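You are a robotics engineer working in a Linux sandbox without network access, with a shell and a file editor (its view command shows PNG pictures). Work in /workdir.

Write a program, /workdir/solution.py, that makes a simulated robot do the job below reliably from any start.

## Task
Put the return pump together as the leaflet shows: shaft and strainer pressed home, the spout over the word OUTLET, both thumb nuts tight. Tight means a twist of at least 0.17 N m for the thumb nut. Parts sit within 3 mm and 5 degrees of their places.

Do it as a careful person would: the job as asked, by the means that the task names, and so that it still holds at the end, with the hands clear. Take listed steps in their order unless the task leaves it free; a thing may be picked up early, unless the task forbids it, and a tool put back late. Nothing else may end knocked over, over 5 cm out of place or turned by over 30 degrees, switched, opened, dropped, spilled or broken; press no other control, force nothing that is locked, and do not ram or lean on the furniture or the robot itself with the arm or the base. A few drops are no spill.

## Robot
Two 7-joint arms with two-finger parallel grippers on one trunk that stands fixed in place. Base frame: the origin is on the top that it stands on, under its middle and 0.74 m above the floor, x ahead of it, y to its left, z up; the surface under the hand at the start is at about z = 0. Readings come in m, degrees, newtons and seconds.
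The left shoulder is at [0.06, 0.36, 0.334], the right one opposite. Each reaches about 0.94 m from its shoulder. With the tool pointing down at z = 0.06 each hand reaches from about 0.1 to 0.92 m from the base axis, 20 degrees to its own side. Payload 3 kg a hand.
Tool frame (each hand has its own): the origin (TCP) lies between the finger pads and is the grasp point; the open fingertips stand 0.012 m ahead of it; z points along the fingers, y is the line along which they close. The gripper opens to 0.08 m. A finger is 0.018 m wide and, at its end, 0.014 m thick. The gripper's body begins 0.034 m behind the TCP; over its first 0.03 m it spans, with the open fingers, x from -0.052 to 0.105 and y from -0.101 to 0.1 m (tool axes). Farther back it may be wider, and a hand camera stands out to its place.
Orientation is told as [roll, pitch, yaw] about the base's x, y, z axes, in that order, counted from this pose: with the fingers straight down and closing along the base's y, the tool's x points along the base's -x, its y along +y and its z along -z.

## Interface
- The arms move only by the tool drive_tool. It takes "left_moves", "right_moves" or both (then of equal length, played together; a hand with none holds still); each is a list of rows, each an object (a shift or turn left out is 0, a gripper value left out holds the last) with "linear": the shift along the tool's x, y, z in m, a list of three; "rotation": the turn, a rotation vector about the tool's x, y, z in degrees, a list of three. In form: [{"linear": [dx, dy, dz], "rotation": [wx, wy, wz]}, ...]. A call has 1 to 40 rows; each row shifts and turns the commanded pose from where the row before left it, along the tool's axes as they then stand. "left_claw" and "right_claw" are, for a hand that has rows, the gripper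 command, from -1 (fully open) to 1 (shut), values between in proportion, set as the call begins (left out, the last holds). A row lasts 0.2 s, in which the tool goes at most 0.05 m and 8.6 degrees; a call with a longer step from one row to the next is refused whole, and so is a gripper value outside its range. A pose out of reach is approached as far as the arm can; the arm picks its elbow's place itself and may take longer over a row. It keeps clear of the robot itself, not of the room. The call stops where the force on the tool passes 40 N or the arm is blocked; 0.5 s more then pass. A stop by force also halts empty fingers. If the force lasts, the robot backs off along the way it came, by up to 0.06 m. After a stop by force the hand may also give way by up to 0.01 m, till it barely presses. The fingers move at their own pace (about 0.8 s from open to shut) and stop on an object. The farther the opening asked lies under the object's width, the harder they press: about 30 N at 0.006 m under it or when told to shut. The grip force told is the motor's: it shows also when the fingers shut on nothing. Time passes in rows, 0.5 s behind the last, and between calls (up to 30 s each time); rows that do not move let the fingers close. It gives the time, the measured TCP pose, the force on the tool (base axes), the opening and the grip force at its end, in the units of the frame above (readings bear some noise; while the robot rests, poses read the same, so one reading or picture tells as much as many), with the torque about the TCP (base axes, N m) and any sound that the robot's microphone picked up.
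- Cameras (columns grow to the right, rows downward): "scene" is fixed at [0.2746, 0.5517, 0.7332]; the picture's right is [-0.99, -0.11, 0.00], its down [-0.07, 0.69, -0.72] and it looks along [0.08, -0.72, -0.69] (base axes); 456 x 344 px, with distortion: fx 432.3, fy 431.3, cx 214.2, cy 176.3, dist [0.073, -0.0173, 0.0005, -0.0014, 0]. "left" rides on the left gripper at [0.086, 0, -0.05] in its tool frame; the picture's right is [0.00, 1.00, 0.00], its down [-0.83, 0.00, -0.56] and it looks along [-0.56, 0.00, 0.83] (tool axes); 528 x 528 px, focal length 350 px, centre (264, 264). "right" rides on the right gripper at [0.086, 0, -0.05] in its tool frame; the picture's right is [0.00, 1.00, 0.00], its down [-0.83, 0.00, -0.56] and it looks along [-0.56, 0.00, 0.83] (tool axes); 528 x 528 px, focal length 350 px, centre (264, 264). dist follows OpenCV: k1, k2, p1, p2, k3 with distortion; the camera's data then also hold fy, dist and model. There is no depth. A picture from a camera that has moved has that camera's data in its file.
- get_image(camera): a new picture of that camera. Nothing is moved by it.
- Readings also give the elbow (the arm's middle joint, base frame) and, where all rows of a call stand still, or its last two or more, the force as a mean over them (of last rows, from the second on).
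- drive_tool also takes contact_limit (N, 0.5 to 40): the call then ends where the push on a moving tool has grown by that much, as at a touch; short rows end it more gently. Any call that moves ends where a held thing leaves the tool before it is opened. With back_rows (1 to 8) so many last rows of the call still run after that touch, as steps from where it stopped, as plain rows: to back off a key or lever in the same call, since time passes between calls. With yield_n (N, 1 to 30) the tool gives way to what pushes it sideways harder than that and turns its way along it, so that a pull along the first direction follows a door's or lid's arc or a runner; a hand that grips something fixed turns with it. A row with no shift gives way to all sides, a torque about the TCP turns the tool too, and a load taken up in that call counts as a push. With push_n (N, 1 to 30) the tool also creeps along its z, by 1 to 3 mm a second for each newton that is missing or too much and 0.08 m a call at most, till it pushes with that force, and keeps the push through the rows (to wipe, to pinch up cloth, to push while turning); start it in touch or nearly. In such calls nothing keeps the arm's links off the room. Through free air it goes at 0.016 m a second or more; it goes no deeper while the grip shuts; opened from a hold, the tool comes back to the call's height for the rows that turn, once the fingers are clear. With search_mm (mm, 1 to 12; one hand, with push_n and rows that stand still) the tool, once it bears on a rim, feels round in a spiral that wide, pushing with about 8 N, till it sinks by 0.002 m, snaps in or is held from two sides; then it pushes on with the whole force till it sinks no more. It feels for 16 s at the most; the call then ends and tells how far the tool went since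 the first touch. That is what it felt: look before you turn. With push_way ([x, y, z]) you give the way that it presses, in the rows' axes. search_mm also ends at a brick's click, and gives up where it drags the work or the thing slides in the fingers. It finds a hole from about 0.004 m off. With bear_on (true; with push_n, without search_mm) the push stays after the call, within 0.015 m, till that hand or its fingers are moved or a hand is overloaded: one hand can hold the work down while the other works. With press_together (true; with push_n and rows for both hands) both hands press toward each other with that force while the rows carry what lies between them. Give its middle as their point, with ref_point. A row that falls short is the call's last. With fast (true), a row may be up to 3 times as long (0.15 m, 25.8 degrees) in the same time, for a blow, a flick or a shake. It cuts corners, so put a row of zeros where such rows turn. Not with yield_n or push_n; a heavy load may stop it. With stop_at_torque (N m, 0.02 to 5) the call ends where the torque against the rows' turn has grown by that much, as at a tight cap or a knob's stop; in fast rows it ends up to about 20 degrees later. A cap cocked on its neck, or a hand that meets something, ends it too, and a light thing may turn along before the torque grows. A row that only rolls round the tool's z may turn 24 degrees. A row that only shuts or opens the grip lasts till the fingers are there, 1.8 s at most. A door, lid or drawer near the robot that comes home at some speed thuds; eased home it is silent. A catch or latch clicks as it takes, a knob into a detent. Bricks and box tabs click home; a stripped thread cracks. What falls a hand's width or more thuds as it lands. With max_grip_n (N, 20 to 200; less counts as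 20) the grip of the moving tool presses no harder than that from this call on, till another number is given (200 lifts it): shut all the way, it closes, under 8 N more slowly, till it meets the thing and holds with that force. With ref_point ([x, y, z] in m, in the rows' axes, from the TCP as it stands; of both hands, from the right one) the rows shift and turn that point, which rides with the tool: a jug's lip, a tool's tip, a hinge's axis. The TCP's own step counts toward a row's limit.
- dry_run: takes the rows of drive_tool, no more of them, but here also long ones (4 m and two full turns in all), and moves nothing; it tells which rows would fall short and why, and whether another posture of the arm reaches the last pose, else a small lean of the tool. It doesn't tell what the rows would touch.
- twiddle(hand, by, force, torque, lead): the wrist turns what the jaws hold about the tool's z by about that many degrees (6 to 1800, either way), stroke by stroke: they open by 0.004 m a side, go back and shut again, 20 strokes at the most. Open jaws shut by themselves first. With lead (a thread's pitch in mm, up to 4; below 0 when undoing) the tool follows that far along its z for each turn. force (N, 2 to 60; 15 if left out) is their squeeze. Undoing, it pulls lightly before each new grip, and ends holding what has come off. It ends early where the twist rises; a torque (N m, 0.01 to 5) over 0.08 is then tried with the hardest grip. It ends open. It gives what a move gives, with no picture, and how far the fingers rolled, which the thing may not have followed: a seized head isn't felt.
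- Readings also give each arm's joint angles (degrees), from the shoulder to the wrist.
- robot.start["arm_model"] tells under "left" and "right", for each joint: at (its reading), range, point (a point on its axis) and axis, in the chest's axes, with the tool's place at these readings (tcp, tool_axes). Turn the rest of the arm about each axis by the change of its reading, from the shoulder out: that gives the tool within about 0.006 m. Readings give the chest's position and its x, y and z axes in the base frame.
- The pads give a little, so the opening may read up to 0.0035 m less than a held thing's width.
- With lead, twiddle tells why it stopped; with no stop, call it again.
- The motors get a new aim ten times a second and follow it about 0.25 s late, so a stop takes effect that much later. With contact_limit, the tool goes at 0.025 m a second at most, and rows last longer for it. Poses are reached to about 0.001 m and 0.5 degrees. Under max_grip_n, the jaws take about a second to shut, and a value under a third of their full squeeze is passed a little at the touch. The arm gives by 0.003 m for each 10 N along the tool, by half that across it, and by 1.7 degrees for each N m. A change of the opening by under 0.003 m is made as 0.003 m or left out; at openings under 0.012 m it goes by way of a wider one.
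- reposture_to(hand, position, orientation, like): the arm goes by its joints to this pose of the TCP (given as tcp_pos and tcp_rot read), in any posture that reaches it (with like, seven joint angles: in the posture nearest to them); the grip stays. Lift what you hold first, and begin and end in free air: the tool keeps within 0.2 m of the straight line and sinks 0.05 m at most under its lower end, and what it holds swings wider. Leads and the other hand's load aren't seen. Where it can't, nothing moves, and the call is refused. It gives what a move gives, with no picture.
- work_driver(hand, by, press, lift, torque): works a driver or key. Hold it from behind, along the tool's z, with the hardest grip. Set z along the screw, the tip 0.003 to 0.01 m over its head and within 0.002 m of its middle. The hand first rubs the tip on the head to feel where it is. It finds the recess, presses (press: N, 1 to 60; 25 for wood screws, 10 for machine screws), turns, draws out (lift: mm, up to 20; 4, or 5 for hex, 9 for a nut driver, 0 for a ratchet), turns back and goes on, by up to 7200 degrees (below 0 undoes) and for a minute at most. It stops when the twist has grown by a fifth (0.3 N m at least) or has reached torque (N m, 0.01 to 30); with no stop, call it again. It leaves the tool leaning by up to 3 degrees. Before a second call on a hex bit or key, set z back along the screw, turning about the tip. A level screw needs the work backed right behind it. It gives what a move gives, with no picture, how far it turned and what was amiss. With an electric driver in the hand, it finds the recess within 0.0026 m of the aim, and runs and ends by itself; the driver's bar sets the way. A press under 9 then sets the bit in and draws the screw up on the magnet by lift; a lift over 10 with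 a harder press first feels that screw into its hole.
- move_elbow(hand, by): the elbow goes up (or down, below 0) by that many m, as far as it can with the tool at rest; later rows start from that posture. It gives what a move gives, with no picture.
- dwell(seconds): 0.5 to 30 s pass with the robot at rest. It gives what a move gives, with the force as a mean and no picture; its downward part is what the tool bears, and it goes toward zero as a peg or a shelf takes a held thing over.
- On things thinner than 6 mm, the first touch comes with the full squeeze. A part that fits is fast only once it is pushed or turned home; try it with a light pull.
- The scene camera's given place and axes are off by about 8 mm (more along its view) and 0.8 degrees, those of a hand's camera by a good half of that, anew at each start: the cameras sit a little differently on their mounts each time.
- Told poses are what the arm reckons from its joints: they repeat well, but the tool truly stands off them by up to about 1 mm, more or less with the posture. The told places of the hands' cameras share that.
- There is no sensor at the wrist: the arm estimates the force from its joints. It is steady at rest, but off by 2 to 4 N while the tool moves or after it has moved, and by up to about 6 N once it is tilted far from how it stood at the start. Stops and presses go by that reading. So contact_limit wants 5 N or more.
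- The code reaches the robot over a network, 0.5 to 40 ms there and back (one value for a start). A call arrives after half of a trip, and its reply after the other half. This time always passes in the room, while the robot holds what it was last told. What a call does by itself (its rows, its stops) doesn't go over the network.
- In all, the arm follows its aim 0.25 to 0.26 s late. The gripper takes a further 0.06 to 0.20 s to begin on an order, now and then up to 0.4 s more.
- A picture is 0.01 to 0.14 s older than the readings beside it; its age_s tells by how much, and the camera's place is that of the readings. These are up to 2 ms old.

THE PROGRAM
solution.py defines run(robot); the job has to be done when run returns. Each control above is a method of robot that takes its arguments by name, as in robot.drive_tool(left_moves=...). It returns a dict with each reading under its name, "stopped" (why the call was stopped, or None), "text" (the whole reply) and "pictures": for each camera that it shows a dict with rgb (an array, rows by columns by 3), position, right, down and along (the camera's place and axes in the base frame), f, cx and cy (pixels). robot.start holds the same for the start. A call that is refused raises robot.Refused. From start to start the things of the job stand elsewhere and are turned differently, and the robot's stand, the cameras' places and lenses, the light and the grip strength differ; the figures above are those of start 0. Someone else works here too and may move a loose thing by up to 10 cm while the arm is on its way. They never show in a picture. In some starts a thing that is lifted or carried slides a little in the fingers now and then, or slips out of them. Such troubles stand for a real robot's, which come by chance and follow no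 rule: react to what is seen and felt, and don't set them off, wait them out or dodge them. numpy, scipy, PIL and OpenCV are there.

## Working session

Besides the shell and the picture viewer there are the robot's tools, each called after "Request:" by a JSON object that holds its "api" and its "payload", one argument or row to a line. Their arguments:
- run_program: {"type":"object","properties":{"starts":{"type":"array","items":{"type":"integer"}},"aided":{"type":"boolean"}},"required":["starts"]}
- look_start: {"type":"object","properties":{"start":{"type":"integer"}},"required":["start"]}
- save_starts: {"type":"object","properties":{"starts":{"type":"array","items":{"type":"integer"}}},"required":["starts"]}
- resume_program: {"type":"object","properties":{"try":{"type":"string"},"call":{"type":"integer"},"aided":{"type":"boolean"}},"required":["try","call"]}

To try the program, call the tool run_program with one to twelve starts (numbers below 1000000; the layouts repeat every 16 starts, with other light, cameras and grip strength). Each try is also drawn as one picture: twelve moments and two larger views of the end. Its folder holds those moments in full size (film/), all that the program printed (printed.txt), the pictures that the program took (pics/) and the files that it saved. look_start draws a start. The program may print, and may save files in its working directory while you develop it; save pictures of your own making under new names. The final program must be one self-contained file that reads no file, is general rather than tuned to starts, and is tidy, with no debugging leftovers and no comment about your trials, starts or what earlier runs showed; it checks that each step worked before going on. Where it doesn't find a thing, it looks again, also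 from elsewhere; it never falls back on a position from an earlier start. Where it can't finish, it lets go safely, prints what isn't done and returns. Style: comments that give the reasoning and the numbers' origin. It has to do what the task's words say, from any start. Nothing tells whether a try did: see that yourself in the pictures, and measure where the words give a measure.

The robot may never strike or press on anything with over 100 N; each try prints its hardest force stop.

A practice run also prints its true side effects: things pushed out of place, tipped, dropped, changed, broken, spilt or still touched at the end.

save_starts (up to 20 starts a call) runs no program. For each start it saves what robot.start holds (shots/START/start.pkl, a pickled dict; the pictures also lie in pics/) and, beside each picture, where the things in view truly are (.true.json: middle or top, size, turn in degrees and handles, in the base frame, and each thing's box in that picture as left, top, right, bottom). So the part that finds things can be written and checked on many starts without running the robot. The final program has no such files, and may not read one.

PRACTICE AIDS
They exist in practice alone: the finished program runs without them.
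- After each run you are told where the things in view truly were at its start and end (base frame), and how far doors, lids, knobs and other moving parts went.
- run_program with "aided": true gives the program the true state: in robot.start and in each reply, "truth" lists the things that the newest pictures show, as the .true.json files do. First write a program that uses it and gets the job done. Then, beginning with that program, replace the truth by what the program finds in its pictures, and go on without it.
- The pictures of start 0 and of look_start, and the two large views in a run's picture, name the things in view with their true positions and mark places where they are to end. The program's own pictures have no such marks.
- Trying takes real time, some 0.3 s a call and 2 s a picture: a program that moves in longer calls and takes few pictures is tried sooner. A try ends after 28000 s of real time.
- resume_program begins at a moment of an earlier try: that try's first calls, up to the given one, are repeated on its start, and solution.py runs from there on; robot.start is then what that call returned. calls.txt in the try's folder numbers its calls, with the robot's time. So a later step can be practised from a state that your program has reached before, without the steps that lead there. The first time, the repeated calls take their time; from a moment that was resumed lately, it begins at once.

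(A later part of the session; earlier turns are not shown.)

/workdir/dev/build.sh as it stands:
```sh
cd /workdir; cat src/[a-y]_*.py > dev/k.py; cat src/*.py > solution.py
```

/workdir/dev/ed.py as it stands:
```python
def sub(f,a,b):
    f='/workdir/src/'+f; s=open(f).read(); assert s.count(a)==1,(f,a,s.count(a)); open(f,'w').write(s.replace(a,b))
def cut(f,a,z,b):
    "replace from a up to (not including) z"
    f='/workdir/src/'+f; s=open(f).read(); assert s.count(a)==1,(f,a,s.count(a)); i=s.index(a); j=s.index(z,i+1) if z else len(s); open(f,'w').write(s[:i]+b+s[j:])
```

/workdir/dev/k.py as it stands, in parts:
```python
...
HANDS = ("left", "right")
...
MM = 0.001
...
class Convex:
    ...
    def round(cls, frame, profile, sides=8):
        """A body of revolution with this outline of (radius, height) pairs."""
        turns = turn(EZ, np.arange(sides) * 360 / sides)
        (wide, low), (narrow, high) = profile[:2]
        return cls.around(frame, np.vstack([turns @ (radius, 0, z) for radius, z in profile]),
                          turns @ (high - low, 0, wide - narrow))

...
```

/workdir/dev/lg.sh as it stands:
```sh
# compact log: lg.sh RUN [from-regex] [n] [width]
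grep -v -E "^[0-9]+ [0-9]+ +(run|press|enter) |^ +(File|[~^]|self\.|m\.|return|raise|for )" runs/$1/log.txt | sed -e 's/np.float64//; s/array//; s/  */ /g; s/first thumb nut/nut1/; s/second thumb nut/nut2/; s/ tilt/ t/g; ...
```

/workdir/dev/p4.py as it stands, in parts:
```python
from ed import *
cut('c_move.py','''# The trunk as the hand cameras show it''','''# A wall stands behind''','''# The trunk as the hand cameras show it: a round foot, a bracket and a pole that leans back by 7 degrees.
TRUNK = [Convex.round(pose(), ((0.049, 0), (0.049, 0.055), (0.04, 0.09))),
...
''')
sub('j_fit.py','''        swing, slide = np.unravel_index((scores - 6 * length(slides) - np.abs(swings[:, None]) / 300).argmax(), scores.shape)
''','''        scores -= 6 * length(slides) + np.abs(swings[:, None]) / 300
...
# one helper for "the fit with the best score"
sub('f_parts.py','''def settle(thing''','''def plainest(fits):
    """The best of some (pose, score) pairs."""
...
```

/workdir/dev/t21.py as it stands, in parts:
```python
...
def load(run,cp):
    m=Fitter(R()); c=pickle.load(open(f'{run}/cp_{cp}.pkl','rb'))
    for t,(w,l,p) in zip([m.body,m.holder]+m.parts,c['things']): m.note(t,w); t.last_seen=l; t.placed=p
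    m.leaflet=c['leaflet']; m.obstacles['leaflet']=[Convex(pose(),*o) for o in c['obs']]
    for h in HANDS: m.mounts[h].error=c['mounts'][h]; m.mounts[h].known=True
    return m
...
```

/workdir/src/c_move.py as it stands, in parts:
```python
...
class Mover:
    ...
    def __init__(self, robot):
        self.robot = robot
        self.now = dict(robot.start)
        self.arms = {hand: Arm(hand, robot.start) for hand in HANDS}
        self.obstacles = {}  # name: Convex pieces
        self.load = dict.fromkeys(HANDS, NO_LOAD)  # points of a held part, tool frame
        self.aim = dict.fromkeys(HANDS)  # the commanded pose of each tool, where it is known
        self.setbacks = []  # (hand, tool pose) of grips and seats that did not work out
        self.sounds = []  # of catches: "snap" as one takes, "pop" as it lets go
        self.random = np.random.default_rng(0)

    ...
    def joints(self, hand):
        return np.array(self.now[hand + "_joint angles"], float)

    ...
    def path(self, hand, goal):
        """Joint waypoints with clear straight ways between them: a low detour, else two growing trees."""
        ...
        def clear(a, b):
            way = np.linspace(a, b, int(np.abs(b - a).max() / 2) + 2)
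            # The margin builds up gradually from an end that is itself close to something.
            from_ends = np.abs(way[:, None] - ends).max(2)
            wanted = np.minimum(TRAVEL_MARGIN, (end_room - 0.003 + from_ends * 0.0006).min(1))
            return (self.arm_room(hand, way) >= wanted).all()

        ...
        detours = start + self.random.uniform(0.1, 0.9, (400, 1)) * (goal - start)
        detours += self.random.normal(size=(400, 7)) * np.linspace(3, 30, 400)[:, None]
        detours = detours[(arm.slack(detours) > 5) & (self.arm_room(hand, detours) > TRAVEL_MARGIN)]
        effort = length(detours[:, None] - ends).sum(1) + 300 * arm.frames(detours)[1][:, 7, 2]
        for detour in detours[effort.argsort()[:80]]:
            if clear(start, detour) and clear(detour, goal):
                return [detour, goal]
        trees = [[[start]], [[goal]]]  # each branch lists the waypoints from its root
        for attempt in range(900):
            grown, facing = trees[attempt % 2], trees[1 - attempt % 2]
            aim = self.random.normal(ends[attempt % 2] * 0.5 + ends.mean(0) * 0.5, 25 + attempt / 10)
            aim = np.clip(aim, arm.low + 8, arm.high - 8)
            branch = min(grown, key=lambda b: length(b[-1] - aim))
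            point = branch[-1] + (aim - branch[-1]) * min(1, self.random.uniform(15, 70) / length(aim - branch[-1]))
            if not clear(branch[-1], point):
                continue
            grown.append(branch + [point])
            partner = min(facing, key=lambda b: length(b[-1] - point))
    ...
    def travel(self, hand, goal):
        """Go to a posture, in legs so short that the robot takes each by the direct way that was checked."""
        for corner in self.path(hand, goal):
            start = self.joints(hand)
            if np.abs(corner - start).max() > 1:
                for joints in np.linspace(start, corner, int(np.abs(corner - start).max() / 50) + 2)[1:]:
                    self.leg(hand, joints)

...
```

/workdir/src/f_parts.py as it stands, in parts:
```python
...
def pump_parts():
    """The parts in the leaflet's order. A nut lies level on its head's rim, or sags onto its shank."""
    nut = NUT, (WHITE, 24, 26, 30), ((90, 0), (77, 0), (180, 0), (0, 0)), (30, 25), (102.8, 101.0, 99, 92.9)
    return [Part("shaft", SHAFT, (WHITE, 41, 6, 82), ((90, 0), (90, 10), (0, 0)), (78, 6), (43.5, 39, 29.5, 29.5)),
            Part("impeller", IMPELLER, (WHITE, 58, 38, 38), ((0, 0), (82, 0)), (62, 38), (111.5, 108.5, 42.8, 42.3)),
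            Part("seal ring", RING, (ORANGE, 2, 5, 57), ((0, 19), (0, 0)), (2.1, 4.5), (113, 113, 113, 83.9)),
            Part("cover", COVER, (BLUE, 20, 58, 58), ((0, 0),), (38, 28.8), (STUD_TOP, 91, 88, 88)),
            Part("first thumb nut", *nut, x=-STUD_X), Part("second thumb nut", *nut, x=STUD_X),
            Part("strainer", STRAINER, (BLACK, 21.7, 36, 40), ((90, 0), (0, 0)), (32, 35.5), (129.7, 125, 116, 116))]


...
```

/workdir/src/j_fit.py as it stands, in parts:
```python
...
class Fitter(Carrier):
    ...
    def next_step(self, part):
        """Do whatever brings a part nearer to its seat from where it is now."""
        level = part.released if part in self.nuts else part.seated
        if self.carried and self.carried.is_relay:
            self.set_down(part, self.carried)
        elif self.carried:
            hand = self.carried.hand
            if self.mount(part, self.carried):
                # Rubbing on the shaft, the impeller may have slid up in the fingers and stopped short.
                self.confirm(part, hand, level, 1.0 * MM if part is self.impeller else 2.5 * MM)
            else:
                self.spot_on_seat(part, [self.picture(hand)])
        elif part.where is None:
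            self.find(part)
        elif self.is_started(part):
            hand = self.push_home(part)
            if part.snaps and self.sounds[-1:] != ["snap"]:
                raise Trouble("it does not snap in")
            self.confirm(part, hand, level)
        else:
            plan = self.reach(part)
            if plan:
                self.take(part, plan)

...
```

```bash
cd /workdir/dev; python - <<'E'
from ed import *
sub('f_parts.py','(111.5, 108.5, 42.8, 42.3)','(111.5, 108.5, 41.6, 41)')
sub('j_fit.py','1.0 * MM if part is self.impeller','1.5 * MM if part is self.impeller')
E
cd ..; sh dev/lg.sh 059_start45 "PLAN seal" 16 260; sh dev/lg.sh 059_start39 "PLAN impeller" 12 220; grep -c . runs/059_*/log.txt | tr '\n' ' '; grep -h "TRAVELFAIL\|REFUSED\|OOR" runs/059_*/log.txt | grep -v "held thing" | cut -c1-150 | head -20
```

```text
323 522 PLAN seal ring [184.5 492.3 21.4] ((6.1), 'left', 'tilt', 45, 'camera up', 'w', 5, '', '', ([291.4, 180.3, 113.9]))
332 550 refit seal ring 0.95 est [184.6 491.7 21.4] t 0.0 | err [-0.6 0.3 -0.4] t 0 z [0.019, 0.023] shot 45
336 554 refit seal ring 0.97 est [184.6 491.7 21.3] t 0.0 | err [-0.6 0.3 -0.3] t 0 z [0.019, 0.023] shot 46
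338 560 shut left 0.0039 [199.6 513.5 29.7]
341 563 TAKE gap 0.0039
350 572 inhand 1 0.83 est [293.6 178.8 128.8] t 4.1 | err [-0.6 1.2 0.2] t 5 z [0.123, 0.134] moved(tool) [-1.3 0.1 -2.6] [1.5 3.3 1.3] pump [-0.7 -0.9 -0.2] shot 47
358 591 TRAVELFAIL right no clear way for the right arm goal [-95. -15. 0. 125. 0. 70. 0.] L [ 42.1 7.4 -5.4 142.9 -5.6 74.7 -4.8] R [106.1 -11.6 -26.3 146.2 -45.3 35.2 85.4]
358 591 TROUBLE seal ring no clear way for the right arm ['mount', 'take_aim', 'side_view', 'make_way', 'travel', 'travel', 'path']
371 618 inhand 1 0.83 est [293.6 178.6 128.8] t 4.7 | err [-0.6 1.4 0.2] t 6 z [0.123, 0.135] moved(tool) [-1.3 -0.1 -2.7] [1.6 3.9 1.4] pump [-0.8 -1. -0.3] shot 49
371 618 TRAVELFAIL right no clear way for the right arm goal [104. -11. -25. 146. -45. 35. 85.] L [ 41.7 7.5 -5.1 142.8 -5.6 74.7 -4.8] R [-91.7 -15. -2.9 125.1 -0.7 69.9 0.6]
383 649 inhand 2 0.95 est [293.7 178.7 129.2] t 5.5 | err [-0.7 1.3 -0.2] t 6 z [0.123, 0.135] moved(tool) [-1. 0. -3.] [1.7 4.7 1.7] pump [-0.8 -1. -0.3] shot 50
387 656 ENTER True aside [0. 0.] F [1.3 0.7 0.4] level 113.3 off [-0.6 0. ]
392 659 onpump seal ring 1 0.98 [-0.5 0.2 0.4] est [291.6 180.8 87.3] t 0.1 | err [-1.6 0.2 -1.3] t 0 z [0.084, 0.088] shot 51
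392 659 CHECKPOINT 2 cpu 130
392 659 PLAN cover [ 253.6 -289.7 20.8] ((2.0), 'left', 'tilt', 30, 'camera up', 'w', 29, '', '', ([291.4, 180.3, 88.9]))
398 672 refit cover 0.95 est [ 251.9 -290.2 21. ] t 0.0 | err [-0.9 0.2 0. ] t 0 z [0.0, 0.042] shot 52
142 239 PLAN impeller [281. 239.5 32.8] ((1.0), 'right', 'tilt', 0, 'camera up', 'w', 38, '', '', ([291.3, 81.1, 43.3]))
153 259 refit impeller 0.73 est [281.1 239.7 32.8] t 0.0 | err [-1.1 -1.7 0.2] t 0 z [0.0, 0.066] shot 23
153 259 refit seal ring 0.97 est [373.9 315.7 22. ] t 0.0 | err [-0.9 -0.7 -1. ] t 0 z [0.019, 0.023] shot 23
157 262 refit impeller 0.7 est [281. 240. 33.1] t 0.0 | err [-1. 5. -0.1] t 0 z [0.0, 0.066] shot 24
159 268 shut right 0.0 [281.3 240.1 62.4]
160 269 TAKE gap 0.0558
160 269 TROUBLE impeller the fingers did not get hold of it ['take', 'take']
162 271 PLAN impeller [281. 240. 33.1] ((1.0), 'right', 'tilt', 0, 'camera up', 'w', 38, '', '', ([291.3, 81.1, 43.3]))
165 274 refit impeller 0.04 est [279.7 238. 33.1] t 0.0 | err [ 5.3 53. -17.1] t 82 z [-0.014, 0.046] shot 25
165 274 spot impeller False
168 278 onpump impeller 1 0.11 [0. 0. 0.1] est [291.2 81.1 80.4] t 0.1 | err [ -6.2 209.9 -64.4] t 82 z [-0.014, 0.046] shot 26
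168 278 suspect est [286.5 291.4 17.1] t 82.0 | err [-1.5 -0.4 -1.1] t 82 z [-0.014, 0.046] shot 26
runs/059_start38/log.txt:695 runs/059_start39/log.txt:591 runs/059_start40/log.txt:541 runs/059_start41/log.txt:549 runs/059_start42/log.txt:521 runs/059_start43/log.txt:529 runs/059_start44/log.txt:562 runs/059_start45/log.txt:626 runs/059_start46/log.txt:591 runs/059_start47/log.txt:578 runs/059_start51/log.txt:614 runs/059_start52/log.txt:542 262 417   TRAVELFAIL left no clear way for the left arm goal [ 95. -40. -20. 171. -52.  43.  91.] L [-125.8  -15.     0.4  125.     0.3   70.    -0.2]
112 189   TRAVELFAIL left no clear way for the left arm goal [ -14.  -27.   85.  145. -135.   -4. -185.] L [-147.8  -15.2   -2.   125.2   -0.6   69.9 
316 490 REFUSED reposture_to reposture_to was refused: it found no way there; nothing moved
317 492 REFUSED reposture_to reposture_to was refused: it found no way there; nothing moved
358 591   TRAVELFAIL right no clear way for the right arm goal [-95. -15.   0. 125.   0.  70.   0.] L [ 42.1   7.4  -5.4 142.9  -5.6  74.7  -4.8] R [1
371 618   TRAVELFAIL right no clear way for the right arm goal [104. -11. -25. 146. -45.  35.  85.] L [ 41.7   7.5  -5.1 142.8  -5.6  74.7  -4.8] R [-
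111 187   TRAVELFAIL left no clear way for the left arm goal [ -14.  -28.   85.  145. -134.   -5. -185.] L [-110.   -15.    -3.1  124.9   -0.7   70.1 
```

```bash
cd /workdir/dev; python - <<'E'
from ed import *
sub('c_move.py','''        for attempt in range(900):
''','''        for point in self.trail[hand][::-1]:  # the way that led into a narrow place also leads out of it
            if clear(trees[0][-1][-1], point):
                trees[0].append(trees[0][-1] + [point])
        for attempt in range(900):
''')
sub('c_move.py','''        for corner in self.path(hand, goal):
            start = self.joints(hand)
''','''        corners, self.trail[hand] = self.path(hand, goal), []
        for corner in corners:
            start = self.joints(hand)
            self.trail[hand].append(start)
''')
sub('c_move.py','''        self.setbacks = []  #''','''        self.trail = dict.fromkeys(HANDS, ())  # the waypoints of each arm's last travel
        self.setbacks = []  #''')
E
sh build.sh; cat t36.py | head -40; python - <<'E'
import json,glob,numpy as np
for s in range(16):
    T={}
    for f in glob.glob(f'/workdir/shots/{s}/pics/*.true.json'):
        for t in json.load(open(f))['things']: T[(t['name'],round(t['centre'][0],2))]=t
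    if s==0: print(list(T))
E
ls /workdir/runs/059_start38/*.pkl | head -20
```

```text
# Monte Carlo: is there a plan for a part that has fallen near its start place?
from t21 import *
RUNS={}
for r in sorted(glob.glob('../runs/0[34]*_start*')):
    if glob.glob(r+'/cp_look.pkl'): RUNS[int(r.split('start')[1])]=r
def world(s,k):
    m=load(RUNS[s],'look'); m.now.update({'left_joint angles':PARKED,'right_joint angles':PARKED})
    corners=LEAFLET_CORNERS+np.sign(LEAFLET_CORNERS)*0.004
    m.obstacles["leaflet"]=[Convex.around(m.leaflet,corners,[(0,-0.267,0.142),(0,0.267,0.055)])]
    for p in m.parts[:k]: m.note(p,m.body.where@p.seat(p.seated)); p.placed=True
    return m
def drop(m,p,rng,sigma,rests):
    for _ in range(200):
        lean=rests[rng.integers(len(rests))]
        w=p.resting(p.middle[:2]+rng.normal(0,sigma,2),rng.uniform(0,360),lean); c=apply(w,p.shape.corners)
        room=min(q.distance(c+EZ*MM).min() for q in m.pieces([p.name])+TRUNK)
        foot=min(length(c[:,:2]-a.shoulder[:2]+[dx,0]).min()-r for a in m.arms.values() for dx,r in ((0,0.065),(0.07,0.085)))
        if room>0 and foot>0: return w
if __name__=='__main__':
    k=int(sys.argv[1]); rests=eval(sys.argv[2]); n=int(sys.argv[3]); rng=np.random.default_rng(k)
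    for s in sorted(RUNS):
        out=[]
        for i in range(n):
            m=world(s,k); p=m.parts[k]
            if p.where is None: continue
            w=drop(m,p,rng,0.035,rests)
            if w is None: continue
            m.note(p,w); t=time.time(); pl=m.choose(p,p.seats(m.body.where))
            out.append((f"{pl.cost:.0f}{pl.hand[0]}{'R' if pl.is_relay else ''}" if pl else f'NONE{(p.middle[:2]*1000).round()}y{heading(w[:3,2]):.0f}')+f'({time.time()-t:.0f}s)')
        print(s,*out,flush=True)
[('impeller', 0.3), ('orange seal ring', 0.14), ('blue pump cover', 0.14), ('ceramic shaft', 0.12), ('thumb nut', 0.28), ('thumb nut', 0.24), ('intake strainer', 0.45), ('leaflet', 0.58)]
/workdir/runs/059_start38/cp_0.pkl
/workdir/runs/059_start38/cp_1.pkl
/workdir/runs/059_start38/cp_2.pkl
/workdir/runs/059_start38/cp_3.pkl
/workdir/runs/059_start38/cp_4.pkl
/workdir/runs/059_start38/cp_4d.pkl
/workdir/runs/059_start38/cp_5.pkl
/workdir/runs/059_start38/cp_5d.pkl
/workdir/runs/059_start38/cp_6.pkl
/workdir/runs/059_start38/cp_look.pkl
/workdir/runs/059_start38/cp_t0.pkl
/workdir/runs/059_start38/cp_t1.pkl
/workdir/runs/059_start38/cp_t2.pkl
/workdir/runs/059_start38/events.pkl
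/workdir/runs/059_start38/shots.pkl
```

```bash
cd /workdir; wc -l solution.py src/*.py; awk 'length>120' solution.py | wc -l; ls runs | tail -20
```

```text
  2313 solution.py
   126 src/a_geom.py
   136 src/b_arm.py
   310 src/c_move.py
   161 src/d_shapes.py
   246 src/e_view.py
   184 src/f_parts.py
   199 src/g_plan.py
   380 src/h_look.py
   152 src/i_carry.py
   264 src/j_fit.py
   106 src/k_screw.py
    49 src/z_run.py
  4626 total
0
055_start34
055_start35
055_start36
055_start37
056_start35
057_start35
058_start35
059_start38
059_start39
059_start40
059_start41
059_start42
059_start43
059_start44
059_start45
059_start46
059_start47
059_start51
059_start52
060_start35
```

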